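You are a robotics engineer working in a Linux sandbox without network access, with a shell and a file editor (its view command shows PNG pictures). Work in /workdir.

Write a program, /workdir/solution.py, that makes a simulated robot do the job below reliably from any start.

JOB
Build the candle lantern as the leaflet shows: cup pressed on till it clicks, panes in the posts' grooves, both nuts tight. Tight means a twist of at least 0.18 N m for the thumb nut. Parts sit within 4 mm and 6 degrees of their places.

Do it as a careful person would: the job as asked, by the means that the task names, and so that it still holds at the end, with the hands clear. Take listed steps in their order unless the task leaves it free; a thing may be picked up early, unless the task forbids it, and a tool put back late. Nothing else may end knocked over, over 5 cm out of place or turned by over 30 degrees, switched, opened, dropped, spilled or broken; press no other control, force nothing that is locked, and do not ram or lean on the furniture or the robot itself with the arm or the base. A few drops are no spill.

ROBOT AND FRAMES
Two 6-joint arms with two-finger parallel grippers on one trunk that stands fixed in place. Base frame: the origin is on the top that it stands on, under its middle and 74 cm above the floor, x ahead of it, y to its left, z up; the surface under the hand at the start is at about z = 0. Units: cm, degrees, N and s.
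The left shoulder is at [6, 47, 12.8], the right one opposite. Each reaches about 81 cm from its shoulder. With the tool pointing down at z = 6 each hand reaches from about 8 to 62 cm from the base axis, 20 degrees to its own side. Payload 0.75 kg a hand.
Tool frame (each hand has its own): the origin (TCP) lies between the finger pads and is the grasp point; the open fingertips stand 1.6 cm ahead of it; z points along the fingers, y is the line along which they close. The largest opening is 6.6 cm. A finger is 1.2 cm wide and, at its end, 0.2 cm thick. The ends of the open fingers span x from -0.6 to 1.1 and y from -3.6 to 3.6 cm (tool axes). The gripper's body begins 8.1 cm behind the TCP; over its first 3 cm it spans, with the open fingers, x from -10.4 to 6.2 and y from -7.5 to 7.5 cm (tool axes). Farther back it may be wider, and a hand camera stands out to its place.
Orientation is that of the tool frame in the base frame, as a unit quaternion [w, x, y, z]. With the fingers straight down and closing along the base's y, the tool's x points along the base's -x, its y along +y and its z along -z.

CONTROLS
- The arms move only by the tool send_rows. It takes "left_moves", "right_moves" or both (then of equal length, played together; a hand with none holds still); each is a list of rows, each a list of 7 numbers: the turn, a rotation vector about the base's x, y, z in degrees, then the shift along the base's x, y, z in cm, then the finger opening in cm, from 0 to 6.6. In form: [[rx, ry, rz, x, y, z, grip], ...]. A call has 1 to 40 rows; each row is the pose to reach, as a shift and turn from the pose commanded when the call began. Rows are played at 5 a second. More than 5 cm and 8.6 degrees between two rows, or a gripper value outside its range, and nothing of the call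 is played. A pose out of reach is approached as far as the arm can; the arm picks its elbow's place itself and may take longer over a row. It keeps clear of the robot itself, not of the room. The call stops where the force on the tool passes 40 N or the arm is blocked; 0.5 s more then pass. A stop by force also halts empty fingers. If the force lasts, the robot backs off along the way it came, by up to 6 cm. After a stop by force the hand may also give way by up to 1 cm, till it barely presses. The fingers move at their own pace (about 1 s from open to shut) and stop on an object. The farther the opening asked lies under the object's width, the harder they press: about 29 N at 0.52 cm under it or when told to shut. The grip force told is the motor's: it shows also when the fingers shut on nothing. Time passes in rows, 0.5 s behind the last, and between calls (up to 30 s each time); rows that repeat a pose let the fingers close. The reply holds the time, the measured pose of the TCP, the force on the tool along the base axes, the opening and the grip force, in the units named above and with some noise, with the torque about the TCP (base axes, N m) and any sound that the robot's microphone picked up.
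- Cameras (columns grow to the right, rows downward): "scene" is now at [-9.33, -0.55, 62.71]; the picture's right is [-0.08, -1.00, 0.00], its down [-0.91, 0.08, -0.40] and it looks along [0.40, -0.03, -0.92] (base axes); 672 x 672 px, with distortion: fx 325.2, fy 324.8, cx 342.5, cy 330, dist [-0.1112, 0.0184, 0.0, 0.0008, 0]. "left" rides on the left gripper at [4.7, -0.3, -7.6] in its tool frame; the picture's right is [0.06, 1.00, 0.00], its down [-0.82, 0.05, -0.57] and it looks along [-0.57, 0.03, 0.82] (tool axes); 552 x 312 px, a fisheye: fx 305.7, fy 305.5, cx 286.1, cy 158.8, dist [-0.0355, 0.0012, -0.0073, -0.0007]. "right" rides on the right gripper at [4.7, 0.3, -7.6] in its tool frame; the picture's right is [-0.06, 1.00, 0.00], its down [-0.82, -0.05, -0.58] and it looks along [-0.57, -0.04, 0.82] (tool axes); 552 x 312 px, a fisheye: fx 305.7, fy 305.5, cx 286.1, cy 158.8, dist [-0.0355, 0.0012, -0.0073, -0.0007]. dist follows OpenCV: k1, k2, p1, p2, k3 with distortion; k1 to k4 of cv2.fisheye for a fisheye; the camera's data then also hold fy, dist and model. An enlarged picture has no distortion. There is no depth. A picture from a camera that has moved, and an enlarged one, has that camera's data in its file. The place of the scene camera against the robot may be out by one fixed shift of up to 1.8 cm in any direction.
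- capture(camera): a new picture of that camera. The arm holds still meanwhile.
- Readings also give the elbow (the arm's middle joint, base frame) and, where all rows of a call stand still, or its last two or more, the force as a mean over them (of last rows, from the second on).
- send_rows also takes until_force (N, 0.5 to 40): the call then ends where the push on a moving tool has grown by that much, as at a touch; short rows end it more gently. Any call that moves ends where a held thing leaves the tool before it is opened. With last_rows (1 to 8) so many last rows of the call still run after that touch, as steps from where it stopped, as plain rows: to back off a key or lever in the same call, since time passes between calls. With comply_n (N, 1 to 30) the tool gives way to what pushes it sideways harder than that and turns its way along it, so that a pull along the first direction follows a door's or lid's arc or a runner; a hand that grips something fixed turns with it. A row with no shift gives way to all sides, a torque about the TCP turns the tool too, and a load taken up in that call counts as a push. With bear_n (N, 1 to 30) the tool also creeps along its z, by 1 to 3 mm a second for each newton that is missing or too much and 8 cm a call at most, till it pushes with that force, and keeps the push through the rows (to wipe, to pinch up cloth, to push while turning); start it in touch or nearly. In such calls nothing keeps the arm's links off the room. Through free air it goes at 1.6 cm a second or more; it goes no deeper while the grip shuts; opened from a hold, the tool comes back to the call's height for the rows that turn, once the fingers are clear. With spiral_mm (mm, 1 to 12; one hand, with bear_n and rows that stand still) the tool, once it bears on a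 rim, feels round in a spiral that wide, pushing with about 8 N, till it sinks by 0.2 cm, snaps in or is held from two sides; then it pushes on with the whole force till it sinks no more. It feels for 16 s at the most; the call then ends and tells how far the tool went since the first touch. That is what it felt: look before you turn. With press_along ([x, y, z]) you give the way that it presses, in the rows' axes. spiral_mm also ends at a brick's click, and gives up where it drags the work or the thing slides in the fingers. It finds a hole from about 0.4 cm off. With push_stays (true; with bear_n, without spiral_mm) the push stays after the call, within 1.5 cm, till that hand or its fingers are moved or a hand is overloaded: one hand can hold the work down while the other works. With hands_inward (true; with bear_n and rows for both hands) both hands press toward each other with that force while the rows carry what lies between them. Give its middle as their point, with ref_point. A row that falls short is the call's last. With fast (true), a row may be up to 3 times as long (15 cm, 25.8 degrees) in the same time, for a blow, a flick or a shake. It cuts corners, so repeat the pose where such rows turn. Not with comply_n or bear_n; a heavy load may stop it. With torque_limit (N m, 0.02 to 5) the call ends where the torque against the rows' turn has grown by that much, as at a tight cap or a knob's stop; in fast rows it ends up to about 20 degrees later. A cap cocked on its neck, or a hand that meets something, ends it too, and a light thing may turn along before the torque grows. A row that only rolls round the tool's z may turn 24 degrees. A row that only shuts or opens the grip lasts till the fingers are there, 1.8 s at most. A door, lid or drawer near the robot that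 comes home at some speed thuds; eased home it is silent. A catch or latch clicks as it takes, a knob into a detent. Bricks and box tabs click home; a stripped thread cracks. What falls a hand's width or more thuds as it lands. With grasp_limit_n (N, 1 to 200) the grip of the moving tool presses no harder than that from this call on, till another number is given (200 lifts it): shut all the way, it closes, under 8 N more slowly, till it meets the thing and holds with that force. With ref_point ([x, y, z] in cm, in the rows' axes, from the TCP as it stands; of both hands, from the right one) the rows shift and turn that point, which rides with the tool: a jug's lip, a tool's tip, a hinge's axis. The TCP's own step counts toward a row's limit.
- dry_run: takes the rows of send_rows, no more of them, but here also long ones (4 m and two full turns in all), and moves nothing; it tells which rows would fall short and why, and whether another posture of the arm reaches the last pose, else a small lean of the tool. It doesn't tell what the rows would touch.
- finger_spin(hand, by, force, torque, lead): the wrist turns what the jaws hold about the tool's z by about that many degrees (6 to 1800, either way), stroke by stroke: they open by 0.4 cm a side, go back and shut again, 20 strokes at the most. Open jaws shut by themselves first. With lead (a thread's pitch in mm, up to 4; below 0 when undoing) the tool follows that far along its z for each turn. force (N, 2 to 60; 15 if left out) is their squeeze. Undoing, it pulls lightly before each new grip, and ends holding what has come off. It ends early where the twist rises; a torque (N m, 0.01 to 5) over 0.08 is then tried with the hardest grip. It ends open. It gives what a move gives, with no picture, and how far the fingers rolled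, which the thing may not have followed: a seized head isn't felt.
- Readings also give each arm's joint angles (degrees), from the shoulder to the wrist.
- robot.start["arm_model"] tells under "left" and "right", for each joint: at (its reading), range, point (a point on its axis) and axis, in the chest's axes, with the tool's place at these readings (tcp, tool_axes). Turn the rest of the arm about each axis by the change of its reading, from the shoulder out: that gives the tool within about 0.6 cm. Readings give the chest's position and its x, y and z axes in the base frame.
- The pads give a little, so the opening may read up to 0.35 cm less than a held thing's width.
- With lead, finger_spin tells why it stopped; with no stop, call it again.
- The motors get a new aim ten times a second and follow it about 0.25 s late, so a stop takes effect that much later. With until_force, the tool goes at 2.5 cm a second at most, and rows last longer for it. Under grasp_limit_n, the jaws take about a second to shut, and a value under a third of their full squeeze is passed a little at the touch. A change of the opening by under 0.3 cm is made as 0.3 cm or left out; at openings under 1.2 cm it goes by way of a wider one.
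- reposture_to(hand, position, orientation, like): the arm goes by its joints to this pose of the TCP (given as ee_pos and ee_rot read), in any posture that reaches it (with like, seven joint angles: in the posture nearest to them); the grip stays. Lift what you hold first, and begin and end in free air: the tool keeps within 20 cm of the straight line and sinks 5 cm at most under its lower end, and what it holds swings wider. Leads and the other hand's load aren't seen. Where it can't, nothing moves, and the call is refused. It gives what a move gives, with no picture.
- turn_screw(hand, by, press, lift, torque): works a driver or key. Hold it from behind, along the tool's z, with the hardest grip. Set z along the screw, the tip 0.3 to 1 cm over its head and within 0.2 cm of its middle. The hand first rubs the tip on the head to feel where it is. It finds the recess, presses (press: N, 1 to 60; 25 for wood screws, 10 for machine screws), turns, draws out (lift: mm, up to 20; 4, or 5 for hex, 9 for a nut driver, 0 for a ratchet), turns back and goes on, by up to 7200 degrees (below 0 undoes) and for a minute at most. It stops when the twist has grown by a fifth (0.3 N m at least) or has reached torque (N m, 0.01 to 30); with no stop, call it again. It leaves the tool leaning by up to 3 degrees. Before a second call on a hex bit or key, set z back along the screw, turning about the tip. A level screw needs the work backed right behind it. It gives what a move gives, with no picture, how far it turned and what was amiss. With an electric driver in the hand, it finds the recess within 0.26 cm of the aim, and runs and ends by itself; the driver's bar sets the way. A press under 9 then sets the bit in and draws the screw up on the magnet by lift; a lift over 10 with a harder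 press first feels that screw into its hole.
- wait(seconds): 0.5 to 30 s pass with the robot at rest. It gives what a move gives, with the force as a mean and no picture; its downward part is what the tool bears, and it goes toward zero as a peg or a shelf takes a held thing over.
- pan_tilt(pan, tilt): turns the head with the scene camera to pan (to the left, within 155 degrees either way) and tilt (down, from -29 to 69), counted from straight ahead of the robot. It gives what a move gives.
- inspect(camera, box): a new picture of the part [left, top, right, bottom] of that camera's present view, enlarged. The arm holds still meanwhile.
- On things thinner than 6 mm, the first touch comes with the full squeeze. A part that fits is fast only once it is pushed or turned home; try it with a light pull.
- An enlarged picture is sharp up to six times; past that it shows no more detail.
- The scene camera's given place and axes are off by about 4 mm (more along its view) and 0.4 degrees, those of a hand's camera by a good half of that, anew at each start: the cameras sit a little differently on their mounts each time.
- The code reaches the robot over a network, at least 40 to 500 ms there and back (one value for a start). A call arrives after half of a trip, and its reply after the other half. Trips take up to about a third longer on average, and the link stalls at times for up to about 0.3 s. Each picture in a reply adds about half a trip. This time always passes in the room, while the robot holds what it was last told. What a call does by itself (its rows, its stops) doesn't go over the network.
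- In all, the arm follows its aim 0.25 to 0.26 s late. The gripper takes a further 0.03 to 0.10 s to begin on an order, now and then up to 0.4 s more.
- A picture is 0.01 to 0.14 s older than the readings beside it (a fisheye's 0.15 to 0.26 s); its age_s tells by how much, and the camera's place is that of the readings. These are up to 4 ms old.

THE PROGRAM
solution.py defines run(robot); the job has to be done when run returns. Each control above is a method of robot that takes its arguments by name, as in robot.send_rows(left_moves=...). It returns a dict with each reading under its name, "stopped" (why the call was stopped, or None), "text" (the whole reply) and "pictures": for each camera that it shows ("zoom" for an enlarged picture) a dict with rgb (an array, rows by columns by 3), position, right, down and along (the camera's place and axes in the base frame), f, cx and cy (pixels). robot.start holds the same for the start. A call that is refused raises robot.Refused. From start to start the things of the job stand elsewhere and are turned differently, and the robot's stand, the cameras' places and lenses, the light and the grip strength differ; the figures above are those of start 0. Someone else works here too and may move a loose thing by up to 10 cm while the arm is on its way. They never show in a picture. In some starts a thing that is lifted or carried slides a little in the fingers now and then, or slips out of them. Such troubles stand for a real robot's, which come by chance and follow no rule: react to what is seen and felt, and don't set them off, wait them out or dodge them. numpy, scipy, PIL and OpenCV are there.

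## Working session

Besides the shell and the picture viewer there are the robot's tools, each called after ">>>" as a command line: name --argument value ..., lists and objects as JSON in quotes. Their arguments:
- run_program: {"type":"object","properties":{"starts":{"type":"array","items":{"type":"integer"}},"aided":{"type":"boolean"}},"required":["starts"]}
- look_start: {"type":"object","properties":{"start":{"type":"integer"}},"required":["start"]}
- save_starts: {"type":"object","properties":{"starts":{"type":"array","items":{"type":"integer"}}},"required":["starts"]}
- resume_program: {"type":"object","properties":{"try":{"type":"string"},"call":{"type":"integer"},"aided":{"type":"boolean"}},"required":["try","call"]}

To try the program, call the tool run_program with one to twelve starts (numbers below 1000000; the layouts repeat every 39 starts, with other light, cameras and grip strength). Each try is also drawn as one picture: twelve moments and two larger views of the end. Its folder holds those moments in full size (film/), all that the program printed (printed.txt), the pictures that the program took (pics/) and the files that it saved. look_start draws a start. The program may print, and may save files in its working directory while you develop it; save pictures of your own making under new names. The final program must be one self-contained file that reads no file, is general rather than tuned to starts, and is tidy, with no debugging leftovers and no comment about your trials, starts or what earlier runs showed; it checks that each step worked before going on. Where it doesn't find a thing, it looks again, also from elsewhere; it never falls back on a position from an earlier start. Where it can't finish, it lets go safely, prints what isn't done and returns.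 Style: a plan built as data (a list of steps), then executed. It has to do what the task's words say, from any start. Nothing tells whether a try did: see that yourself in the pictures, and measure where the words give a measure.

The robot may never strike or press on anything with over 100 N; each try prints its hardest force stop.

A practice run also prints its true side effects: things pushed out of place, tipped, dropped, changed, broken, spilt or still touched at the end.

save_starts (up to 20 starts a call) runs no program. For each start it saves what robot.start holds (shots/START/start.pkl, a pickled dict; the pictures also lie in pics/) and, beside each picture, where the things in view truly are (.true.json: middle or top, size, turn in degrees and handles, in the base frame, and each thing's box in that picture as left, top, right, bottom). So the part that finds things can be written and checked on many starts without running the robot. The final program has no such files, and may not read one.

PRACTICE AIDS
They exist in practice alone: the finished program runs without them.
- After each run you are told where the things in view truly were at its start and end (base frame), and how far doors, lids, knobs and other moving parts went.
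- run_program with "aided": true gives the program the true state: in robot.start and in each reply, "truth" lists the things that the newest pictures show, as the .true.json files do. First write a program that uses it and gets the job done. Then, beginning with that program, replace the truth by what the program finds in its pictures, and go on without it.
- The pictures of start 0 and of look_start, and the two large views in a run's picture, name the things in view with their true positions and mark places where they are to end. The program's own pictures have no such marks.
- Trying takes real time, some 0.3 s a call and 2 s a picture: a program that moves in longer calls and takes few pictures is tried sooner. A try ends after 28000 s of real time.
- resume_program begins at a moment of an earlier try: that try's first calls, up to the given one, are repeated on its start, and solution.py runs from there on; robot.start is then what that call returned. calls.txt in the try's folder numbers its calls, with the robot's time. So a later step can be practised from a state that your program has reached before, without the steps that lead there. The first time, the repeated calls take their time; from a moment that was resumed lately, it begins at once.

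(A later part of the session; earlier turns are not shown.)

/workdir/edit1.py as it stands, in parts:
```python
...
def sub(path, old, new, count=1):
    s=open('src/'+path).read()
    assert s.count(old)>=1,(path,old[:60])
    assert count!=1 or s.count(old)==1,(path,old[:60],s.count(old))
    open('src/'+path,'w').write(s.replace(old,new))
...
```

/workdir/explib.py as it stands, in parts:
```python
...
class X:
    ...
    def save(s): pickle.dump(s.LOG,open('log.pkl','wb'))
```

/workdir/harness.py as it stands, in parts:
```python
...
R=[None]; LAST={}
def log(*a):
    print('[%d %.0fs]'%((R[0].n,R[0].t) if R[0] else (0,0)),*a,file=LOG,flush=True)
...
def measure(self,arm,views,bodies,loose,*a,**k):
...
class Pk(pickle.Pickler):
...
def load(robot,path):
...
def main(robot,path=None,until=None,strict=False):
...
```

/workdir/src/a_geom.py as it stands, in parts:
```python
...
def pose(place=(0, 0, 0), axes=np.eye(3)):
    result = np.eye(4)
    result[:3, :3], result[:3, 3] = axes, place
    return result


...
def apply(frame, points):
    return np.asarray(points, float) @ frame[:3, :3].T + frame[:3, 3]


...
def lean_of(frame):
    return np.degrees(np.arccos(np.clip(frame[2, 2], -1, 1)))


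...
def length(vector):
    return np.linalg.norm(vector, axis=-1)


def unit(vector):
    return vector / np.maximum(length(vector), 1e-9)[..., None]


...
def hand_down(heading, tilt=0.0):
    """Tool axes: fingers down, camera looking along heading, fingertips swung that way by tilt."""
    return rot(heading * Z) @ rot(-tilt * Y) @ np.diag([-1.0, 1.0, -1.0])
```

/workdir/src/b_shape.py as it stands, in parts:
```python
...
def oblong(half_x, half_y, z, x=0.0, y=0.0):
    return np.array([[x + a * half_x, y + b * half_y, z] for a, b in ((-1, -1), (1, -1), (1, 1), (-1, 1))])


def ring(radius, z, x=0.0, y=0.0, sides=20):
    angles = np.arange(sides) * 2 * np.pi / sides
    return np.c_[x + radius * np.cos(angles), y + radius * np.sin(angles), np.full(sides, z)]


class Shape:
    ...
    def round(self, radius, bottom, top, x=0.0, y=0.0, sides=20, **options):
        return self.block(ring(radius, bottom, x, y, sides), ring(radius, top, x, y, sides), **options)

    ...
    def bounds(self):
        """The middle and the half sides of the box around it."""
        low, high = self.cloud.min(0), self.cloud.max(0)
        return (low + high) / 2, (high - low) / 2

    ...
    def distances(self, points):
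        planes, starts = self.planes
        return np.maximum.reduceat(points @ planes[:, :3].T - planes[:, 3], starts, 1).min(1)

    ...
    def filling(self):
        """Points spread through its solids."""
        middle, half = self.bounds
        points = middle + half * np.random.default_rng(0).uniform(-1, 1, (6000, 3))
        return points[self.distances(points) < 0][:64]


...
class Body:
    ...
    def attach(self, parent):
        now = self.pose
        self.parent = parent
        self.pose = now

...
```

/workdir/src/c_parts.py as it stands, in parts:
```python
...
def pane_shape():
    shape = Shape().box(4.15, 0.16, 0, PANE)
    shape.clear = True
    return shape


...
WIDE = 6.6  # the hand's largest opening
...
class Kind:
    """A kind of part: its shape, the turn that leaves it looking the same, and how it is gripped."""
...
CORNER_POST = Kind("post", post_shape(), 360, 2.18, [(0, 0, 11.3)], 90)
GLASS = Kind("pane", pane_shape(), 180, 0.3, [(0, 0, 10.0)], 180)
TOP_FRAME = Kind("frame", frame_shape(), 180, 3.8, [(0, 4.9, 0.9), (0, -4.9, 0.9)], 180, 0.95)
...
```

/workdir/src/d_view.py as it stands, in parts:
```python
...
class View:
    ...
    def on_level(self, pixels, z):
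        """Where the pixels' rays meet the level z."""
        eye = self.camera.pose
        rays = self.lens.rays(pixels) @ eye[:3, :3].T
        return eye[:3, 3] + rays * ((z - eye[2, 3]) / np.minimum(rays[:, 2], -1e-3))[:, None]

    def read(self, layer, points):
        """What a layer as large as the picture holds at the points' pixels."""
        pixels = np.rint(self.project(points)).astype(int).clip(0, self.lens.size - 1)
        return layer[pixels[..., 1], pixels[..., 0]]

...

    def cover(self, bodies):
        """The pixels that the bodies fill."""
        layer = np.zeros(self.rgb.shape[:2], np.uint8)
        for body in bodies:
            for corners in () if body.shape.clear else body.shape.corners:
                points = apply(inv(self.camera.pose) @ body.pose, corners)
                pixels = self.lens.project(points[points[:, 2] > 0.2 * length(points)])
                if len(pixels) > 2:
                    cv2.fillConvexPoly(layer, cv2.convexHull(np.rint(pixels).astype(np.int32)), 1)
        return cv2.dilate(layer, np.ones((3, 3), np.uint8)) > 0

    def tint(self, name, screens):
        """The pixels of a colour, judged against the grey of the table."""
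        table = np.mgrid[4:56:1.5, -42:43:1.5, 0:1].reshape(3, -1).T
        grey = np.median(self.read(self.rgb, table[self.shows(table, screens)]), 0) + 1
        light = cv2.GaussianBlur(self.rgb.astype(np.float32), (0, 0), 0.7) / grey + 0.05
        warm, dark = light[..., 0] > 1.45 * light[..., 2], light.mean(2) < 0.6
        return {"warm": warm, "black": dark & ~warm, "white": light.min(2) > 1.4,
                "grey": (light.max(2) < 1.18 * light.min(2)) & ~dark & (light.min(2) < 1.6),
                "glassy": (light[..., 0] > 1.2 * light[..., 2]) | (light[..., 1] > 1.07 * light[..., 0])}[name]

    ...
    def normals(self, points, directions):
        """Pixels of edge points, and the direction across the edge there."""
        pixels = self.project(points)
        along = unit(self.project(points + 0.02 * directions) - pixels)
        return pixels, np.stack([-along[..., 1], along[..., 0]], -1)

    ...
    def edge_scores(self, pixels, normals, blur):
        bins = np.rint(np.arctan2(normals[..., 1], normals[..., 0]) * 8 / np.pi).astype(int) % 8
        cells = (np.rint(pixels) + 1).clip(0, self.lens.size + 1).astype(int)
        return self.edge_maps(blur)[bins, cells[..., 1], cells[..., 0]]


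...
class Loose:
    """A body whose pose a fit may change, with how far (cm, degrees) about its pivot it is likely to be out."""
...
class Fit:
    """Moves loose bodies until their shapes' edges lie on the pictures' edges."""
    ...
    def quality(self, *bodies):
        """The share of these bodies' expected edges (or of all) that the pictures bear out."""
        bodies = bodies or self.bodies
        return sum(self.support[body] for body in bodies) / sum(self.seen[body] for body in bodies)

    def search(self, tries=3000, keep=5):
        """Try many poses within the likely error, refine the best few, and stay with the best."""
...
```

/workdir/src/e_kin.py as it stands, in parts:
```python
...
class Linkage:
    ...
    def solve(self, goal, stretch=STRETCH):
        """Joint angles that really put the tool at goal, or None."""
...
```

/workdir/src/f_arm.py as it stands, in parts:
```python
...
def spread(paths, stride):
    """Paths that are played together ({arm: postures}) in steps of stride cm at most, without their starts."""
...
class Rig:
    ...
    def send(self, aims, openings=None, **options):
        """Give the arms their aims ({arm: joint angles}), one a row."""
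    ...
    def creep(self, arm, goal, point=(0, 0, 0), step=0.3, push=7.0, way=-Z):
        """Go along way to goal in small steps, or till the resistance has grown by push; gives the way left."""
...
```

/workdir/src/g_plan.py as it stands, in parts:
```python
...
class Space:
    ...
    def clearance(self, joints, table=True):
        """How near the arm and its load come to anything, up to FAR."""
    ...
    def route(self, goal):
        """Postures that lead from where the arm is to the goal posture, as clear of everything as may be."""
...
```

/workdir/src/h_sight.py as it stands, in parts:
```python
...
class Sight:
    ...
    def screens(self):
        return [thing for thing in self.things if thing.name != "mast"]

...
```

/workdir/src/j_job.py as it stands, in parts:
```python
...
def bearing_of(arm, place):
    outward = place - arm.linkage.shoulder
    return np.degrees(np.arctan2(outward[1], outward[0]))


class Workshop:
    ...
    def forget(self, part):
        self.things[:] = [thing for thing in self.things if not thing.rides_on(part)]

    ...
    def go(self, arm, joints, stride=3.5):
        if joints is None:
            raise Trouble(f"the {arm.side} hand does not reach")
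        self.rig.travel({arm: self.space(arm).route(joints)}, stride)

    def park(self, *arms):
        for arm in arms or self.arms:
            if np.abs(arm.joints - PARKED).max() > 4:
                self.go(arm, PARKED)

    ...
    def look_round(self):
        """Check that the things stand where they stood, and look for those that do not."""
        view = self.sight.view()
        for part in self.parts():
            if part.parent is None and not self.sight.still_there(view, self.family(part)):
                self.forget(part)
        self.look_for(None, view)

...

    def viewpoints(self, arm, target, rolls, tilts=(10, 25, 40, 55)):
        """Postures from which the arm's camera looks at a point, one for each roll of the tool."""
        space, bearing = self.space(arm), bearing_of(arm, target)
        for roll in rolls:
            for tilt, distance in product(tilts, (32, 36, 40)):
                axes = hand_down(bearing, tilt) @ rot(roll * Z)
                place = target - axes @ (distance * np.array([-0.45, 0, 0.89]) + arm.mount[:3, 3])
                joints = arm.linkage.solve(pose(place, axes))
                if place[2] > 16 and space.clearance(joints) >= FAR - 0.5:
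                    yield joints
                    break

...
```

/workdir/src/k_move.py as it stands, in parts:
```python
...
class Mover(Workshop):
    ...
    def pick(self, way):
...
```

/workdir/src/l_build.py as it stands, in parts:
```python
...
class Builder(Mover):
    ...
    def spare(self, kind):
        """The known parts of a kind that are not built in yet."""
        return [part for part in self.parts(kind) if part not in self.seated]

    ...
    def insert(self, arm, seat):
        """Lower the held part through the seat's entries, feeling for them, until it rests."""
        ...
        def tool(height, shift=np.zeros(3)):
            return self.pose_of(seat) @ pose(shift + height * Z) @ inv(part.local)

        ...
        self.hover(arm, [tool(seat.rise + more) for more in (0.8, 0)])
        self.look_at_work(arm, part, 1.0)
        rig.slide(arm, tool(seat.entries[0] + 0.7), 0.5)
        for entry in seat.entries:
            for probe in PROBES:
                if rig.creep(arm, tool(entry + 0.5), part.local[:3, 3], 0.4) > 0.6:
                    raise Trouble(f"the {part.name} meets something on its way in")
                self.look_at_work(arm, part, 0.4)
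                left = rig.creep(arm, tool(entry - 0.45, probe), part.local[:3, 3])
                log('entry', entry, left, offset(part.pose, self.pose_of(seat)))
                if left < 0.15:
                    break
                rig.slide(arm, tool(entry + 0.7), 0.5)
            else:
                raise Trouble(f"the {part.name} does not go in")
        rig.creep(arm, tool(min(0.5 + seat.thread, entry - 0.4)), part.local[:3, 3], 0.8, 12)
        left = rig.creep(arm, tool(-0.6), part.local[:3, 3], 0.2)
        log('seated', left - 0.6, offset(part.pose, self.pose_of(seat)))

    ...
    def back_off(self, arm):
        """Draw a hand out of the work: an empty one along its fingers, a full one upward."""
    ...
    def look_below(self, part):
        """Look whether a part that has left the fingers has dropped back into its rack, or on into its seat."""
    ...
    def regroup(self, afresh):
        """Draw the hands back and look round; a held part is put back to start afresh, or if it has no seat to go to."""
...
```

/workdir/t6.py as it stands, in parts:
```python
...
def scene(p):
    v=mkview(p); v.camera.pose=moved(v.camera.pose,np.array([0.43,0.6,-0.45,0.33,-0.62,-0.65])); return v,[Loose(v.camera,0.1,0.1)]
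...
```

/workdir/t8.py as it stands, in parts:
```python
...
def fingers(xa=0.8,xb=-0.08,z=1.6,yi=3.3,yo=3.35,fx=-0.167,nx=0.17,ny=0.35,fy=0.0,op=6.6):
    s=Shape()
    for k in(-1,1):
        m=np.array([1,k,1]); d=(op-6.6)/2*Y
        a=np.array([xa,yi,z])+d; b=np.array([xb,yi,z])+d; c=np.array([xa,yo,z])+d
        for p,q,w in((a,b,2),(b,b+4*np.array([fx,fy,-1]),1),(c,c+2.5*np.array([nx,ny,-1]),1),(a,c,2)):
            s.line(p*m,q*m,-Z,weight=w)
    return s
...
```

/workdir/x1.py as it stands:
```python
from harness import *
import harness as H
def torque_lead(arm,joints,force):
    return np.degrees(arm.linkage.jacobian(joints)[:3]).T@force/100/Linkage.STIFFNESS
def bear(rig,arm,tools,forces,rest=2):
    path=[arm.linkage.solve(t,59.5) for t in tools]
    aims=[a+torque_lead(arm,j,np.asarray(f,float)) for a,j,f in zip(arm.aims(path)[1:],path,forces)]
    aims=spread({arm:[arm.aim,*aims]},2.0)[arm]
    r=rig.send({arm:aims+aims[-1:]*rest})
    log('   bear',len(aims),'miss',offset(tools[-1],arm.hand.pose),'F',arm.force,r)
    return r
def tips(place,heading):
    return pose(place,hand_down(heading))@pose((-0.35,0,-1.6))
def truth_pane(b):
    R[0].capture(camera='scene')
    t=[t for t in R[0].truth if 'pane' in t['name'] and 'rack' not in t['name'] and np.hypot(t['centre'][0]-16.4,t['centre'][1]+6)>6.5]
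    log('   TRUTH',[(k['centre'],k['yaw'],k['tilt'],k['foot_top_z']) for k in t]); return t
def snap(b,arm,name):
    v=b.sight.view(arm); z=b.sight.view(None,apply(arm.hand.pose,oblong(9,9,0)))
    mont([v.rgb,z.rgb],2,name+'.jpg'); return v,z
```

```bash
cd /workdir; d=$(ls -d runs/* | tail -1); echo $d; awk '/=====/,0' $d/log.txt | cut -c1-200 | sed 's/base 0.*| hand/| hand/'
```

```text
runs/060_start112
[586 1056s] ===== put the top frame on  cpu 5 rss 183 19:05
[591 1061s] look l OK frame 0.84/296 | hand [0.03 0.01 0.02 0.02 0.01 0.01] | frame [-0.   -0.    0.01  0.05  0.02 -0.01] | base [-0.01  0.   -0.   -0.   -0.   
[597 1072s] ENTRY -0.0379433251873067 [ 0.03  0.09  1.01 -0.19  0.23  0.1 ] [-1.3  9.1 -2.8]
[600 1074s] look l OK frame 0.84/293 | hand [-0.02 -0.02  0.01  0.01 -0.01  0.  ] | frame [-0.   -0.   -0.    0.09 -0.08 -0.02] | base [-0.    0.01 -0.   -0.   
[604 1083s] ENTRY 0.5529029513040555 [ 0.05 -0.05  1.6  -0.44 -0.32  0.1 ] [ 1.7 -8.1 11.8]
[605 1090s] RUB 0.15 [0.   0.13 0.77 0.98 0.21 0.08] [  3.8 -15.7   0.9]
[609 1093s] look l OK frame 0.83/295 | hand [-0.02  0.04  0.01 -0.02 -0.04  0.03] | frame [ 0.01  0.01  0.04 -0.07 -0.22 -0.01] | base [-0.02  0.02 -0.   -0.   
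[612 1100s] ENTRY -0.1898154125768805 [-0.01  0.09  0.86  0.28 -0.1   0.07] [-0.1 -1.1  1. ]
[615 1102s] look l OK frame 0.84/295 | hand [ 0.02  0.    0.01  0.02 -0.02  0.05] | frame [ 0.   -0.    0.    0.08 -0.16  0.  ] | base [-0.   -0.03 -0.   -0.   
[619 1111s] ENTRY 0.6422519526039316 [ 0.06 -0.03  1.69 -0.43 -0.27  0.1 ] [  3.5 -12.5   1.4]
[620 1118s] RUB 0.15 [ 0.03  0.05  1.67 -0.41 -0.02 -0.03] [ 1.7 -5.8  2.5]
[621 1126s] RUB 0.22 [0.02 0.04 1.05 0.51 0.11 0.08] [ 2.9 -9.8 -1.4]
[625 1129s] look l OK frame 0.85/293 | hand [-0.   -0.    0.01 -0.01 -0.01  0.02] | frame [-0.   -0.   -0.    0.15 -0.24 -0.02] | base [ 0.   -0.06 -0.   -0.   
[629 1138s] ENTRY 0.6299382443548183 [ 0.02  0.07  1.68 -0.47 -0.25 -0.04] [-0.6  0.1  7.9]
[630 1145s] RUB 0.15 [ 0.01  0.16  1.67 -0.25  0.08  0.07] [ 2.1 -3.6  1.6]
[631 1152s] RUB 0.22 [-0.01  0.12  0.97  0.71  0.11 -0.05] [ 1.6 -4.7 -3.6]
```

```bash
cd /workdir; python3 - <<'EOF'
from edit1 import *
sub('l_build.py','''                left = rig.creep(arm, tool(entry - 0.45, probe), part.local[:3, 3])
''','''                left = rig.creep(arm, tool(entry - 0.45, probe), part.local[:3, 3])
                if 0.15 <= left < 0.9 and part.kind is TOP_FRAME:
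                    rig.rub(arm, tool(entry), 0.22, 3.0)
                    left = rig.creep(arm, tool(entry - 0.45), part.local[:3, 3])
''')
sub('d_view.py','''    def cover(self, bodies):
        """The pixels that the bodies fill."""''','''    def cover(self, bodies, glass=False):
        """The pixels that the bodies fill."""''')
sub('d_view.py','''() if body.shape.clear else body.shape.corners''','''() if body.shape.clear and not glass else body.shape.corners''')
sub('d_view.py','''        warm, dark = light[..., 0] > 1.45 * light[..., 2], light.mean(2) < 0.6
''','''        warm, dark = light[..., 0] > 1.45 * light[..., 2], light.mean(2) < 0.6
        green = light[..., 1] > 1.07 * light[..., 0]
''')
sub('d_view.py','''                "glassy": (light[..., 0] > 1.2 * light[..., 2]) | (light[..., 1] > 1.07 * light[..., 0])}[name]''',
'''                "green": green, "glassy": green | (light[..., 0] > 1.2 * light[..., 2])}[name]''')
sub('c_parts.py','''GLASS = Kind("pane", pane_shape(), 180, 0.3, [(0, 0, 10.0)], 180)''','''GLASS = Kind("pane", pane_shape(), 180, 0.3, [(0, 0, 10.0)], 180, tint="green")''')
open('src/i_hunt.py','w').write('''

# ---------------------------------------------------------------- finding a part that has fallen

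def anyhow(part, shift, turn):
    """A part that may lie on other things can be out in every way."""
    return Loose(part, (shift, shift, shift / 2), turn, part.shape.bounds[0])


class Hunt:
    """Finds a part, however it lies: random poses are bred till they fill the patches of its colour in some views."""

    def __init__(self, sight, views, part):
        self.sight, self.views, self.part, self.random = sight, views, part, np.random.default_rng(0)
        shape, self.middle = part.shape, part.shape.bounds[0]
        self.hull = np.vstack(shape.corners) - self.middle
        self.filling = shape.filling[:24] - self.middle
        sizes = length(shape.edges[:, 3:6] - shape.edges[:, :3]) * shape.edges[:, 13]
        self.edges = shape.edges[np.searchsorted(np.cumsum(sizes) / sizes.sum(), (np.arange(72) + 0.5) / 72)]
        shares = (np.arange(72) * 0.618 % 1)[:, None]
        self.marks = self.edges[:, :3] * shares + self.edges[:, 3:6] * (1 - shares) - self.middle
        self.layers = []
        for view in views:
            covered, tint = view.cover(sight.things, part.shape.clear), view.tint(part.kind.tint, sight.things)
            layer = np.where(covered, 0.4, tint).astype(np.float32)
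            layer[[0, -1]] = layer[:, [0, -1]] = 0.4
            self.layers.append(layer)

    def lowest(self, axes):
        return -(axes[:, 2] @ self.hull.T).min(1)

    def seeds(self, view, layer, count=25000):
        """Middles and axes of likely stances, each with some point on a pixel of the part's colour."""
        random, free = self.random, cv2.erode((layer == 1).astype(np.uint8), np.ones((3, 3), np.uint8))
        pixels = np.argwhere(free)[:, ::-1]
        if len(pixels) < 10:
            return np.zeros((0, 3)), np.zeros((0, 3, 3))
        odd = random.random((3, count)) < [[0.6], [0.3], [0.35]]
        leans = np.where(odd[0], random.uniform(0, 120, count), random.choice([90, *self.part.kind.leans], count))
        rolls = 90 * random.integers(4, size=count) + odd[1] * random.uniform(-45, 45, count)
        axes = Rotation.from_euler("ZYZ", np.c_[random.uniform(0, 360, count), leans, rolls], degrees=True).as_matrix()
        levers = np.einsum("nij,nj->ni", axes, random.choice(self.filling, count))
        heights = self.lowest(axes) + odd[2] * random.uniform(0, 3, count)
        middles = view.on_level(random.choice(pixels, count), heights + levers[:, 2]) - levers
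        near = length((middles - self.part.place)[:, :2]) < 40
        return middles[near], axes[near]

    def fill(self, middles, axes):
        points = middles[:, None] + self.filling @ axes.transpose(0, 2, 1)
        return np.mean([view.read(layer, points).mean(1) for view, layer in zip(self.views, self.layers)], 0)

    def outline(self, middles, axes, blur):
        """How well the edges that face the cameras lie on the pictures' edges."""
        turned, scores = axes.transpose(0, 2, 1), []
        points, ways = middles[:, None] + self.marks @ turned, unit(self.edges[:, 3:6] - self.edges[:, :3]) @ turned
        for view in self.views:
            one, other = [np.sum((view.camera.place - points) * (self.edges[:, k:k + 3] @ turned), -1) > 0 for k in (6, 9)]
            shown = np.where(self.edges[:, 12] > 0, one != other, one | other)
            scores.append(np.sum(view.edge_scores(*view.normals(points, ways), blur) * shown, 1) / shown.sum(1).clip(1))
        return np.mean(scores, 0)

    def distinct(self, middles, axes, scores, count):
        """The best poses that are unlike each other and do not lie within other things."""
        kept, others = [], [thing for thing in self.sight.things if isinstance(thing, Part)]
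        spans = np.einsum("nij,j,nkj->nik", axes, self.part.shape.bounds[1], axes).reshape(-1, 9)
        marks = np.c_[middles, spans / 2]
        for k in np.argsort(-scores)[:1500]:
            if len(kept) < count and np.all(length(marks[kept] - marks[k]) > 1.2):
                points = middles[k] + self.filling @ axes[k].T
                if all(np.mean(thing.shape.distances(apply(inv(thing.pose), points)) < 0) < 0.25 for thing in others):
                    kept.append(k)
        return middles[kept], axes[kept]

    def poses(self):
        """The few likeliest poses."""
        middles, axes = map(np.concatenate, zip(*map(self.seeds, self.views, self.layers)))
        middles, axes = self.distinct(middles, axes, self.fill(middles, axes), 60)
        for stride, blur in ((1.0, 8), (0.8, 8), (0.6, 8), (0.5, 4), (0.35, 4), (0.25, 4), (0.15, 2)) * bool(len(axes)):
            steps = stride * self.random.standard_normal((len(axes), 40, 6)) * [1, 1, 0.6, 0.1, 0.1, 0.1]
            steps[:, 0] = 0
            middles = (middles[:, None] + steps[..., :3]).reshape(-1, 3)
            axes = Rotation.from_rotvec(steps[..., 3:].reshape(-1, 3)).as_matrix() @ np.repeat(axes, 40, 0)
            middles[:, 2] = np.maximum(middles[:, 2], self.lowest(axes))
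            scores = (self.fill(middles, axes) + self.outline(middles, axes, blur)).reshape(-1, 40)
            best = 40 * np.arange(len(scores)) + scores.argmax(1)
            middles, axes = self.distinct(middles[best], axes[best], scores.max(1), 6 if blur == 2 else 40)
        return [pose(middle, turn) @ pose(-self.middle) for middle, turn in zip(middles, axes)]

    def find(self, arm):
        """Put the part where it fits best; gives whether it is found."""
        part, lost_at, ranked = self.part, self.part.pose, []
        for part.pose in self.poses():
            fit = Fit(self.views, [part], [anyhow(part, 0.3, 3)], self.sight.screens()).search(800, 2)
            fill = self.fill(apply(part.pose, self.middle)[None], part.pose[None, :3, :3])[0]
            log('hunt', part.name, round(fit.quality(), 2), round(fill, 2), round(fit.seen[part]), apply(part.pose, self.middle), lean_of(part.pose).round())
            ranked.append((fit.quality() + fill, part.pose))
        score, part.pose = max(ranked, key=lambda item: item[0], default=(0, lost_at))
        if score > 1.0 and self.sight.measure(arm, self.views, [part], [anyhow(part, 0.15, 1.5)]):
            return True
        part.pose = lost_at
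        return False
''')
sub('j_job.py','''    def viewpoints(self''','''    def hunt(self, part):
        """Look, with the head and a hand's camera together, round the place where a part has left the fingers."""
        place = part.place * [1, 1, 0]
        arms = sorted(self.arms, key=lambda arm: length(place - arm.linkage.shoulder))
        for arm, shift in (*product(arms, [0 * X]), *product(arms[:1], ring(13, 0, sides=4))):
            self.park(self.other(arm))
            arm.opening = WIDE
            for joints in self.viewpoints(arm, place + shift, [0], (25, 10, 40, -5, 55)):
                self.go(arm, joints)
                views = [self.sight.view(arm), self.sight.view(None, place + shift + oblong(18, 18, 3))]
                spy(self, arm, views, part)
                if Hunt(self.sight, views, part).find(arm):
                    self.things.append(part)
                    return

    def viewpoints(self''')
EOF
grep -n "spy" dev.py harness.py; python3 -c "
import json
print(json.load(open('/workdir/shots/0/pics/000_scene.true.json'))[:4] if 0 else '')
"; ls shots | head -3; ls shots/0 shots/0/pics | head; python3 - <<'EOF'
import json,glob
f=glob.glob('/workdir/shots/*/pics/*scene.true.json')[0]
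d=json.load(open(f)); d=d if isinstance(d,list) else d[list(d)[0]]
print([t for t in d if 'post' in t['name']][0])
EOF
```

```text
0
1
10
shots/0:
pics
start.pkl

shots/0/pics:
000_left.json
000_left.png
000_left.true.json
000_right.json
000_right.pngTraceback (most recent call last):
  File "<stdin>", line 4, in <module>
TypeError: 'float' object is not iterable
```

```bash
cd /workdir; cat >> x1.py <<'EOF'
def drop(b,kind,rng,rows=None):
    """dev: take a part, start toward the middle and let go"""
    parts=[p for p in b.spare(kind) if not p.home]; rng.shuffle(parts)
    for part in parts:
        way=b.way(part,part.pose,tilts=TILTS)
        if way: break
    else: return None
    b.pick(way); arm=way.arm
    space=b.space(arm); joints=None
    for x,y in ((22,-6 if arm is b.right else 8),(24,-12 if arm is b.right else 14),(26,-20 if arm is b.right else 22)):
        for z in (26,23,29):
            j=arm.linkage.solve(pose((x,y,z),hand_down(bearing_of(arm,np.array([x,y,0.])))))
            if joints is None and space.clearance(j)>1.2: joints=j
    path=spread({arm:[arm.joints,*space.route(joints)]},3.5)[arm]
    n=min(rows if rows is not None else int(rng.integers(0,8)),len(path)-2)
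    path=path[:n+2] if n else [arm.joints]*2
    aims=spread({arm:[arm.aim,*arm.aims(path)]},4.1)[arm]; aims+=aims[-1:]*4
    arm.opening=part.kind.opening
    b.rig.send({arm:aims},[0.0]*max(len(aims)-7,0)+[arm.opening]*min(7,len(aims)))
    b.forget(part); part.attach(None); arm.held=None
    log('DROPPED',part.name,n,part.place)
    b.back_off(arm)
    return part
def true_near(part):
    c=apply(part.pose,part.shape.bounds[0])
    ts=[t for t in R[0].truth or [] if part.name in t['name'] and 'rack' not in t['name']]
    t=min(ts,key=lambda t:length(t['centre']-c),default=None)
    return t and (t['centre'],t['yaw'],t['tilt'],'err %.2f'%length(t['centre']-c),'lean %.0f'%lean_of(part.pose))
def true_astray():
    return [(t['name'][-6:],t['centre'],t['tilt']) for t in R[0].truth or [] if t['tilt']>3]
def dump_views(b,arm,views,part):
    for v in views: v._maps={}
    with open('hunt_%d.pkl'%R[0].n,'wb') as f: Pk(f).dump((b,arm,[(v.rgb,v.lens,v.camera) for v in views],part,R[0].truth))
EOF
cat > solution.py <<'EOF'
import sys; sys.path.insert(0,'/workdir')
def run(robot):
    import x1 as X, dev
    from x1 import np,log
    X.cv2.setNumThreads(1)
    dev.spy=X.dump_views
    b=X.main(robot,until='press the cup'); plan=X.LAST['plan']
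    seed=int(abs(robot.start['left_ee_pos'][0]*1e3+robot.start['pictures']['scene']['f']*100))
    rng=np.random.default_rng(seed)
    kinds=[X.CORNER_POST,X.GLASS,X.STRAP]; rng.shuffle(kinds); kinds+=[X.CORNER_POST,X.GLASS][::rng.choice([1,-1])]
    for kind in kinds:
        try:
            part=X.drop(b,kind,rng)
            if not part: continue
            b.park(); X.save(b,plan,4,'dropped '+part.name)
            b.look_below(part); b.look_round(); log('TRUE',X.true_astray())
            if part not in b.things: b.hunt(part)
            log('FOUND',part.name,part in b.things,X.true_near(part)); X.save(b,plan,4,'found')
        except X.Trouble as e:
            log('TROUBLE',e); b.regroup(False)
EOF
python3 -c "import x1"
```

```text
(no output)
```

>>> run_program --starts '[101,102,103,109,113,123,127,132]' --aided true

```text
start 101: the program ran to its end; ended at 340 s after 162 calls; force stops 0; side effects: none; picture: runs/061_start101/film.png
truly, at the start (base frame, cm): lantern base middle [42.9, 11.5, 9.5], turned -158.0 degrees; beeswax candle middle [27.6, -33.9, 3.5], turned 71.0 degrees; corner post middle [47.5, 45.4, 8.5], turned -90.0 degrees; glass pane middle [45.5, -9.4, 7.0], turned 0.0 degrees; corner post middle [47.5, 39.8, 8.5], turned 0.0 degrees; glass pane middle [45.5, -14.4, 7.0], turned 0.0 degrees; corner post middle [47.5, 34.2, 8.5], turned -90.0 degrees; glass pane middle [45.5, -19.6, 7.0], turned 0.0 degrees; corner post middle [47.5, 28.6, 8.5], turned 180.0 degrees; glass pane middle [45.5, -24.4, 7.0], turned 0.0 degrees; top frame middle [25.3, 38.4, 0.8], turned 73.0 degrees; copper hood middle [29.3, -23.6, 2.8], turned 143.0 degrees; strap handle middle [27.8, -3.9, 3.8], turned -176.0 degrees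; candle cup middle [18.4, 13.6, 1.7], turned -92.0 degrees; thumb nut middle [32.8, -14.2, 0.8], turned 159.0 degrees; thumb nut middle [12.7, -3.7, 0.8], turned 47.0 degrees
truly, at the end (base frame, cm): lantern base middle [42.9, 11.5, 9.5], turned -158.0 degrees; beeswax candle middle [27.6, -33.9, 3.5], turned 71.0 degrees; corner post middle [47.5, 45.4, 8.5], turned -90.0 degrees; glass pane middle [44.9, -3.0, 1.9], turned -3.0 degrees; corner post middle [47.5, 39.8, 8.5], turned 0.0 degrees; glass pane middle [45.5, -14.4, 7.0], turned 0.0 degrees; corner post middle [37.9, 34.0, 2.3], turned -90.0 degrees; glass pane middle [57.0, -20.4, 1.7], turned 61.0 degrees; corner post middle [47.5, 28.6, 8.5], turned -179.0 degrees; glass pane middle [45.5, -24.4, 7.0], turned 0.0 degrees; top frame middle [25.2, 38.4, 0.8], turned 73.0 degrees; copper hood middle [29.3, -23.6, 2.8], turned 143.0 degrees; strap handle middle [29.1, -9.1, 1.0], turned -152.0 degrees; candle cup middle [18.4, 13.6, 1.7], turned -92.0 degrees; thumb nut middle [32.8, -14.2, 0.8], turned 159.0 degrees; thumb nut middle [12.7, -3.7, 0.8], turned 47.0 degrees

start 102: the program ran to its end; ended at 286 s after 147 calls; force stops 0; side effects: none; picture: runs/061_start102/film.png
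truly, at the start (base frame, cm): lantern base middle [30.2, 12.6, 9.5], turned -90.0 degrees; beeswax candle middle [32.2, -1.1, 3.5], turned -125.0 degrees; corner post middle [47.5, 45.4, 8.5], turned -90.0 degrees; glass pane middle [45.5, -9.4, 7.0], turned 0.0 degrees; corner post middle [47.5, 39.8, 8.5], turned 0.0 degrees; glass pane middle [45.5, -14.4, 7.0], turned 0.0 degrees; corner post middle [47.5, 34.2, 8.5], turned -90.0 degrees; glass pane middle [45.5, -19.6, 7.0], turned 0.0 degrees; corner post middle [47.5, 28.6, 8.5], turned 180.0 degrees; glass pane middle [45.5, -24.4, 7.0], turned 0.0 degrees; top frame middle [31.0, 40.3, 0.8], turned 94.0 degrees; copper hood middle [16.6, -12.4, 2.8], turned 131.0 degrees; strap handle middle [42.8, -34.9, 3.8], turned -148.0 degrees; candle cup middle [16.6, 6.2, 1.7], turned 15.0 degrees; thumb nut middle [42.2, -3.5, 0.8], turned 139.0 degrees; thumb nut middle [56.3, -11.9, 0.8], turned 144.0 degrees
truly, at the end (base frame, cm): lantern base middle [30.2, 12.6, 9.5], turned -90.0 degrees; beeswax candle middle [32.2, -1.1, 3.5], turned -125.0 degrees; corner post middle [47.5, 45.4, 8.5], turned -90.0 degrees; glass pane middle [45.5, -9.4, 7.0], turned 0.0 degrees; corner post middle [47.5, 39.8, 8.5], turned 0.0 degrees; glass pane middle [45.5, -14.4, 7.0], turned 0.0 degrees; corner post middle [47.5, 34.2, 8.5], turned -90.0 degrees; glass pane middle [45.6, -22.3, 8.5], turned -2.0 degrees; corner post middle [47.5, 28.6, 8.5], turned 180.0 degrees; glass pane middle [45.5, -24.7, 7.0], turned 0.0 degrees; top frame middle [31.0, 40.3, 0.8], turned 94.0 degrees; copper hood middle [16.6, -12.4, 2.8], turned 131.0 degrees; strap handle middle [44.0, -40.7, 1.0], turned -149.0 degrees; candle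 cup middle [16.6, 6.2, 1.7], turned 15.0 degrees; thumb nut middle [42.2, -3.5, 0.8], turned 139.0 degrees; thumb nut middle [56.3, -11.9, 0.8], turned 144.0 degrees

start 103: the program ran to its end; ended at 232 s after 125 calls; force stops 0; side effects: none; picture: runs/061_start103/film.png
truly, at the start (base frame, cm): lantern base middle [34.0, 2.0, 9.5], turned -179.0 degrees; beeswax candle middle [15.5, -30.6, 3.5], turned -93.0 degrees; corner post middle [37.5, 35.4, 8.5], turned -90.0 degrees; glass pane middle [35.5, -19.4, 7.0], turned 0.0 degrees; corner post middle [37.5, 29.8, 8.5], turned 0.0 degrees; glass pane middle [35.5, -24.4, 7.0], turned 0.0 degrees; corner post middle [37.5, 24.2, 8.5], turned -90.0 degrees; glass pane middle [35.5, -29.6, 7.0], turned 0.0 degrees; corner post middle [37.5, 18.6, 8.5], turned 180.0 degrees; glass pane middle [35.5, -34.4, 7.0], turned 0.0 degrees; top frame middle [6.8, 21.0, 0.8], turned 137.0 degrees; copper hood middle [2.6, -29.9, 2.8], turned -44.0 degrees; strap handle middle [27.4, -45.4, 3.8], turned 127.0 degrees; candle cup middle [10.9, 1.9, 1.7], turned 97.0 degrees; thumb nut middle [42.7, -8.2, 0.8], turned -166.0 degrees; thumb nut middle [20.8, -22.4, 0.8], turned 127.0 degrees
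truly, at the end (base frame, cm): lantern base middle [34.0, 2.0, 9.5], turned -179.0 degrees; beeswax candle middle [15.5, -30.6, 3.5], turned -93.0 degrees; corner post middle [37.5, 35.4, 8.5], turned -90.0 degrees; glass pane middle [35.7, -19.7, 7.0], turned 0.0 degrees; corner post middle [37.4, 29.8, 8.5], turned 0.0 degrees; glass pane middle [8.4, -21.1, 0.2], turned -94.0 degrees; corner post middle [37.5, 24.2, 8.5], turned -90.0 degrees; glass pane middle [35.5, -29.6, 7.0], turned 0.0 degrees; corner post middle [37.5, 18.6, 8.5], turned 179.0 degrees; glass pane middle [35.5, -34.4, 7.0], turned 0.0 degrees; top frame middle [6.8, 21.0, 0.8], turned 137.0 degrees; copper hood middle [1.9, -31.0, 2.8], turned -21.0 degrees; strap handle middle [29.3, -47.3, 1.0], turned 158.0 degrees; candle cup middle [10.9, 1.9, 1.7], turned 97.0 degrees; thumb nut middle [42.7, -8.2, 0.8], turned -166.0 degrees; thumb nut middle [20.7, -22.6, 0.8], turned 110.0 degrees

start 109: the program ran to its end; ended at 277 s after 151 calls; force stops 0; side effects: none; picture: runs/061_start109/film.png
truly, at the start (base frame, cm): lantern base middle [34.9, -0.9, 9.5], turned 16.0 degrees; beeswax candle middle [25.8, -18.2, 3.5], turned -67.0 degrees; corner post middle [42.5, 30.4, 8.5], turned -90.0 degrees; glass pane middle [40.5, -24.4, 7.0], turned 0.0 degrees; corner post middle [42.5, 24.8, 8.5], turned 0.0 degrees; glass pane middle [40.5, -29.4, 7.0], turned 0.0 degrees; corner post middle [42.5, 19.2, 8.5], turned -90.0 degrees; glass pane middle [40.5, -34.6, 7.0], turned 0.0 degrees; corner post middle [42.5, 13.6, 8.5], turned 180.0 degrees; glass pane middle [40.5, -39.4, 7.0], turned 0.0 degrees; top frame middle [15.9, 30.4, 0.8], turned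 8.0 degrees; copper hood middle [40.9, -17.0, 2.8], turned 171.0 degrees; strap handle middle [52.8, -48.1, 3.8], turned -169.0 degrees; candle cup middle [13.5, -13.7, 1.7], turned 33.0 degrees; thumb nut middle [21.4, -24.2, 0.8], turned -105.0 degrees; thumb nut middle [27.2, -41.3, 0.8], turned -110.0 degrees
truly, at the end (base frame, cm): lantern base middle [34.9, -0.9, 9.5], turned 16.0 degrees; beeswax candle middle [25.0, -13.4, 1.1], turned 7.0 degrees; corner post middle [42.5, 30.4, 8.5], turned -90.0 degrees; glass pane middle [21.3, -21.4, 1.3], turned 95.0 degrees; corner post middle [42.5, 24.8, 8.5], turned 0.0 degrees; glass pane middle [40.4, -29.3, 7.0], turned 0.0 degrees; corner post middle [42.5, 19.2, 8.5], turned -90.0 degrees; glass pane middle [40.5, -34.6, 7.0], turned 0.0 degrees; corner post middle [21.7, 8.9, 1.1], turned -104.0 degrees; glass pane middle [40.5, -39.4, 7.0], turned 0.0 degrees; top frame middle [15.9, 30.4, 0.8], turned 8.0 degrees; copper hood middle [40.9, -17.0, 2.8], turned 171.0 degrees; strap handle middle [53.4, -44.2, 3.8], turned -168.0 degrees; candle cup middle [13.5, -13.7, 1.7], turned 33.0 degrees; thumb nut middle [21.2, -23.9, 1.0], turned -108.0 degrees; thumb nut middle [27.2, -41.3, 0.8], turned -110.0 degrees

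start 113: the program ran to its end; ended at 267 s after 136 calls; force stops 0; side effects: none; picture: runs/061_start113/film.png
truly, at the start (base frame, cm): lantern base middle [44.0, 1.9, 9.5], turned -84.0 degrees; beeswax candle middle [30.3, 1.3, 3.5], turned 127.0 degrees; corner post middle [42.5, 40.4, 8.5], turned -90.0 degrees; glass pane middle [40.5, -14.4, 7.0], turned 0.0 degrees; corner post middle [42.5, 34.8, 8.5], turned 0.0 degrees; glass pane middle [40.5, -19.4, 7.0], turned 0.0 degrees; corner post middle [42.5, 29.2, 8.5], turned -90.0 degrees; glass pane middle [40.5, -24.6, 7.0], turned 0.0 degrees; corner post middle [42.5, 23.6, 8.5], turned 180.0 degrees; glass pane middle [40.5, -29.4, 7.0], turned 0.0 degrees; top frame middle [13.6, 25.1, 0.8], turned -26.0 degrees; copper hood middle [26.4, -6.9, 2.8], turned 172.0 degrees; strap handle middle [25.9, -33.5, 3.8], turned -95.0 degrees; candle cup middle [30.9, 11.2, 1.7], turned -69.0 degrees; thumb nut middle [41.6, -39.2, 0.8], turned -79.0 degrees; thumb nut middle [5.9, -28.2, 0.8], turned 150.0 degrees
truly, at the end (base frame, cm): lantern base middle [44.0, 1.9, 9.5], turned -84.0 degrees; beeswax candle middle [30.3, 1.0, 3.5], turned 129.0 degrees; corner post middle [42.5, 40.4, 8.5], turned -90.0 degrees; glass pane middle [40.5, -14.4, 7.0], turned 0.0 degrees; corner post middle [42.5, 34.8, 8.5], turned 0.0 degrees; glass pane middle [40.6, -19.7, 7.0], turned 0.0 degrees; corner post middle [42.5, 29.2, 8.5], turned -90.0 degrees; glass pane middle [26.6, -20.8, 1.3], turned 86.0 degrees; corner post middle [33.3, 9.9, 1.4], turned 168.0 degrees; glass pane middle [40.5, -29.4, 7.0], turned 0.0 degrees; top frame middle [13.6, 25.1, 0.8], turned -26.0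 degrees; copper hood middle [26.4, -6.6, 2.8], turned 175.0 degrees; strap handle middle [28.4, -21.1, 1.0], turned -108.0 degrees; candle cup middle [30.9, 11.2, 1.7], turned -69.0 degrees; thumb nut middle [41.6, -39.2, 0.8], turned -79.0 degrees; thumb nut middle [5.9, -28.2, 0.8], turned 150.0 degrees

start 123: the program ran to its end; ended at 254 s after 144 calls; force stops 0; side effects: none; picture: runs/061_start123/film.png
truly, at the start (base frame, cm): lantern base middle [27.8, -1.3, 9.5], turned -66.0 degrees; beeswax candle middle [-0.2, -20.8, 3.5], turned -116.0 degrees; corner post middle [37.5, 35.4, 8.5], turned -90.0 degrees; glass pane middle [35.5, -19.4, 7.0], turned 0.0 degrees; corner post middle [37.5, 29.8, 8.5], turned 0.0 degrees; glass pane middle [35.5, -24.4, 7.0], turned 0.0 degrees; corner post middle [37.5, 24.2, 8.5], turned -90.0 degrees; glass pane middle [35.5, -29.6, 7.0], turned 0.0 degrees; corner post middle [37.5, 18.6, 8.5], turned 180.0 degrees; glass pane middle [35.5, -34.4, 7.0], turned 0.0 degrees; top frame middle [12.9, 28.6, 0.8], turned -163.0 degrees; copper hood middle [9.3, -9.0, 2.8], turned 21.0 degrees; strap handle middle [27.0, -42.6, 3.8], turned 156.0 degrees; candle cup middle [10.5, 9.7, 1.7], turned -143.0 degrees; thumb nut middle [6.3, -27.2, 0.8], turned 90.0 degrees; thumb nut middle [21.7, -28.0, 0.8], turned 59.0 degrees
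truly, at the end (base frame, cm): lantern base middle [27.8, -1.3, 9.5], turned -66.0 degrees; beeswax candle middle [-0.2, -20.8, 3.5], turned -116.0 degrees; corner post middle [33.1, 32.6, 2.6], turned -180.0 degrees; glass pane middle [35.5, -19.4, 7.0], turned 0.0 degrees; corner post middle [37.5, 29.8, 8.5], turned 0.0 degrees; glass pane middle [24.3, -17.7, 1.6], turned 98.0 degrees; corner post middle [26.3, 14.3, 1.1], turned 98.0 degrees; glass pane middle [35.5, -29.6, 7.0], turned 0.0 degrees; corner post middle [37.5, 18.6, 8.5], turned 180.0 degrees; glass pane middle [23.7, -29.6, 1.4], turned 92.0 degrees; top frame middle [12.9, 28.6, 0.8], turned -163.0 degrees; copper hood middle [9.3, -9.0, 2.8], turned 21.0 degrees; strap handle middle [31.2, -35.1, 5.6], turned 178.0 degrees; candle cup middle [10.5, 9.7, 1.7], turned -143.0 degrees; thumb nut middle [6.3, -27.2, 0.8], turned 90.0 degrees; thumb nut middle [21.9, -28.0, 0.9], turned 58.0 degrees

start 127: the program ran to its end; ended at 283 s after 138 calls; force stops 0; side effects: none; picture: runs/061_start127/film.png
truly, at the start (base frame, cm): lantern base middle [26.9, 5.8, 9.5], turned -163.0 degrees; beeswax candle middle [19.5, -25.1, 3.5], turned 160.0 degrees; corner post middle [47.5, 35.4, 8.5], turned -90.0 degrees; glass pane middle [45.5, -19.4, 7.0], turned 0.0 degrees; corner post middle [47.5, 29.8, 8.5], turned 0.0 degrees; glass pane middle [45.5, -24.4, 7.0], turned 0.0 degrees; corner post middle [47.5, 24.2, 8.5], turned -90.0 degrees; glass pane middle [45.5, -29.6, 7.0], turned 0.0 degrees; corner post middle [47.5, 18.6, 8.5], turned 180.0 degrees; glass pane middle [45.5, -34.4, 7.0], turned 0.0 degrees; top frame middle [25.1, 36.8, 0.8], turned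 55.0 degrees; copper hood middle [31.4, -23.6, 2.8], turned -161.0 degrees; strap handle middle [55.8, -25.5, 3.8], turned -90.0 degrees; candle cup middle [48.4, 2.8, 1.7], turned -167.0 degrees; thumb nut middle [22.8, -30.6, 0.8], turned 29.0 degrees; thumb nut middle [41.5, -12.6, 0.8], turned 129.0 degrees
truly, at the end (base frame, cm): lantern base middle [26.9, 5.8, 9.5], turned -163.0 degrees; beeswax candle middle [19.5, -25.1, 3.5], turned 160.0 degrees; corner post middle [47.5, 35.4, 8.5], turned -90.0 degrees; glass pane middle [45.5, -19.4, 7.0], turned 0.0 degrees; corner post middle [40.5, 16.5, 1.1], turned 10.0 degrees; glass pane middle [45.5, -24.4, 7.0], turned 0.0 degrees; corner post middle [47.5, 24.2, 8.5], turned -90.0 degrees; glass pane middle [45.4, -29.3, 7.0], turned 0.0 degrees; corner post middle [47.5, 18.6, 8.5], turned 180.0 degrees; glass pane middle [45.7, -34.7, 7.0], turned 0.0 degrees; top frame middle [25.1, 36.8, 0.8], turned 55.0 degrees; copper hood middle [31.4, -23.6, 2.8], turned -161.0 degrees; strap handle middle [40.7, -38.6, 2.5], turned 162.0 degrees; candle cup middle [48.4, 2.8, 1.7], turned -167.0 degrees; thumb nut middle [22.8, -30.6, 0.8], turned 29.0 degrees; thumb nut middle [41.5, -12.6, 0.8], turned 129.0 degrees

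start 132: the program ran to its end; ended at 307 s after 157 calls; force stops 0; side effects: none; picture: runs/061_start132/film.png
truly, at the start (base frame, cm): lantern base middle [43.1, 9.0, 9.5], turned 100.0 degrees; beeswax candle middle [9.5, -16.7, 3.5], turned -107.0 degrees; corner post middle [42.5, 40.4, 8.5], turned -90.0 degrees; glass pane middle [40.5, -14.4, 7.0], turned 0.0 degrees; corner post middle [42.5, 34.8, 8.5], turned 0.0 degrees; glass pane middle [40.5, -19.4, 7.0], turned 0.0 degrees; corner post middle [42.5, 29.2, 8.5], turned -90.0 degrees; glass pane middle [40.5, -24.6, 7.0], turned 0.0 degrees; corner post middle [42.5, 23.6, 8.5], turned 180.0 degrees; glass pane middle [40.5, -29.4, 7.0], turned 0.0 degrees; top frame middle [19.0, 22.0, 0.8], turned 4.0 degrees; copper hood middle [22.6, -33.7, 2.8], turned -89.0 degrees; strap handle middle [17.7, 1.7, 3.8], turned -116.0 degrees; candle cup middle [34.1, 44.4, 1.7], turned -50.0 degrees; thumb nut middle [50.3, -17.1, 0.8], turned 63.0 degrees; thumb nut middle [30.0, -8.1, 0.8], turned -29.0 degrees
truly, at the end (base frame, cm): lantern base middle [43.1, 9.0, 9.5], turned 100.0 degrees; beeswax candle middle [9.5, -16.7, 3.5], turned -107.0 degrees; corner post middle [48.0, 45.5, 1.1], turned -167.0 degrees; glass pane middle [40.5, -14.4, 7.0], turned 0.0 degrees; corner post middle [42.5, 34.8, 8.5], turned 0.0 degrees; glass pane middle [28.7, -24.2, 0.2], turned -89.0 degrees; corner post middle [42.5, 29.2, 8.5], turned -90.0 degrees; glass pane middle [40.4, -24.3, 7.0], turned 0.0 degrees; corner post middle [42.5, 23.6, 8.5], turned 180.0 degrees; glass pane middle [40.5, -29.4, 7.0], turned 0.0 degrees; top frame middle [19.0, 22.0, 0.8], turned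 4.0 degrees; copper hood middle [22.6, -33.7, 2.8], turned -89.0 degrees; strap handle middle [18.0, 1.4, 3.8], turned -115.0 degrees; candle cup middle [34.1, 44.4, 1.7], turned -50.0 degrees; thumb nut middle [50.3, -17.1, 0.8], turned 63.0 degrees; thumb nut middle [30.0, -8.1, 0.8], turned -29.0 degrees
```

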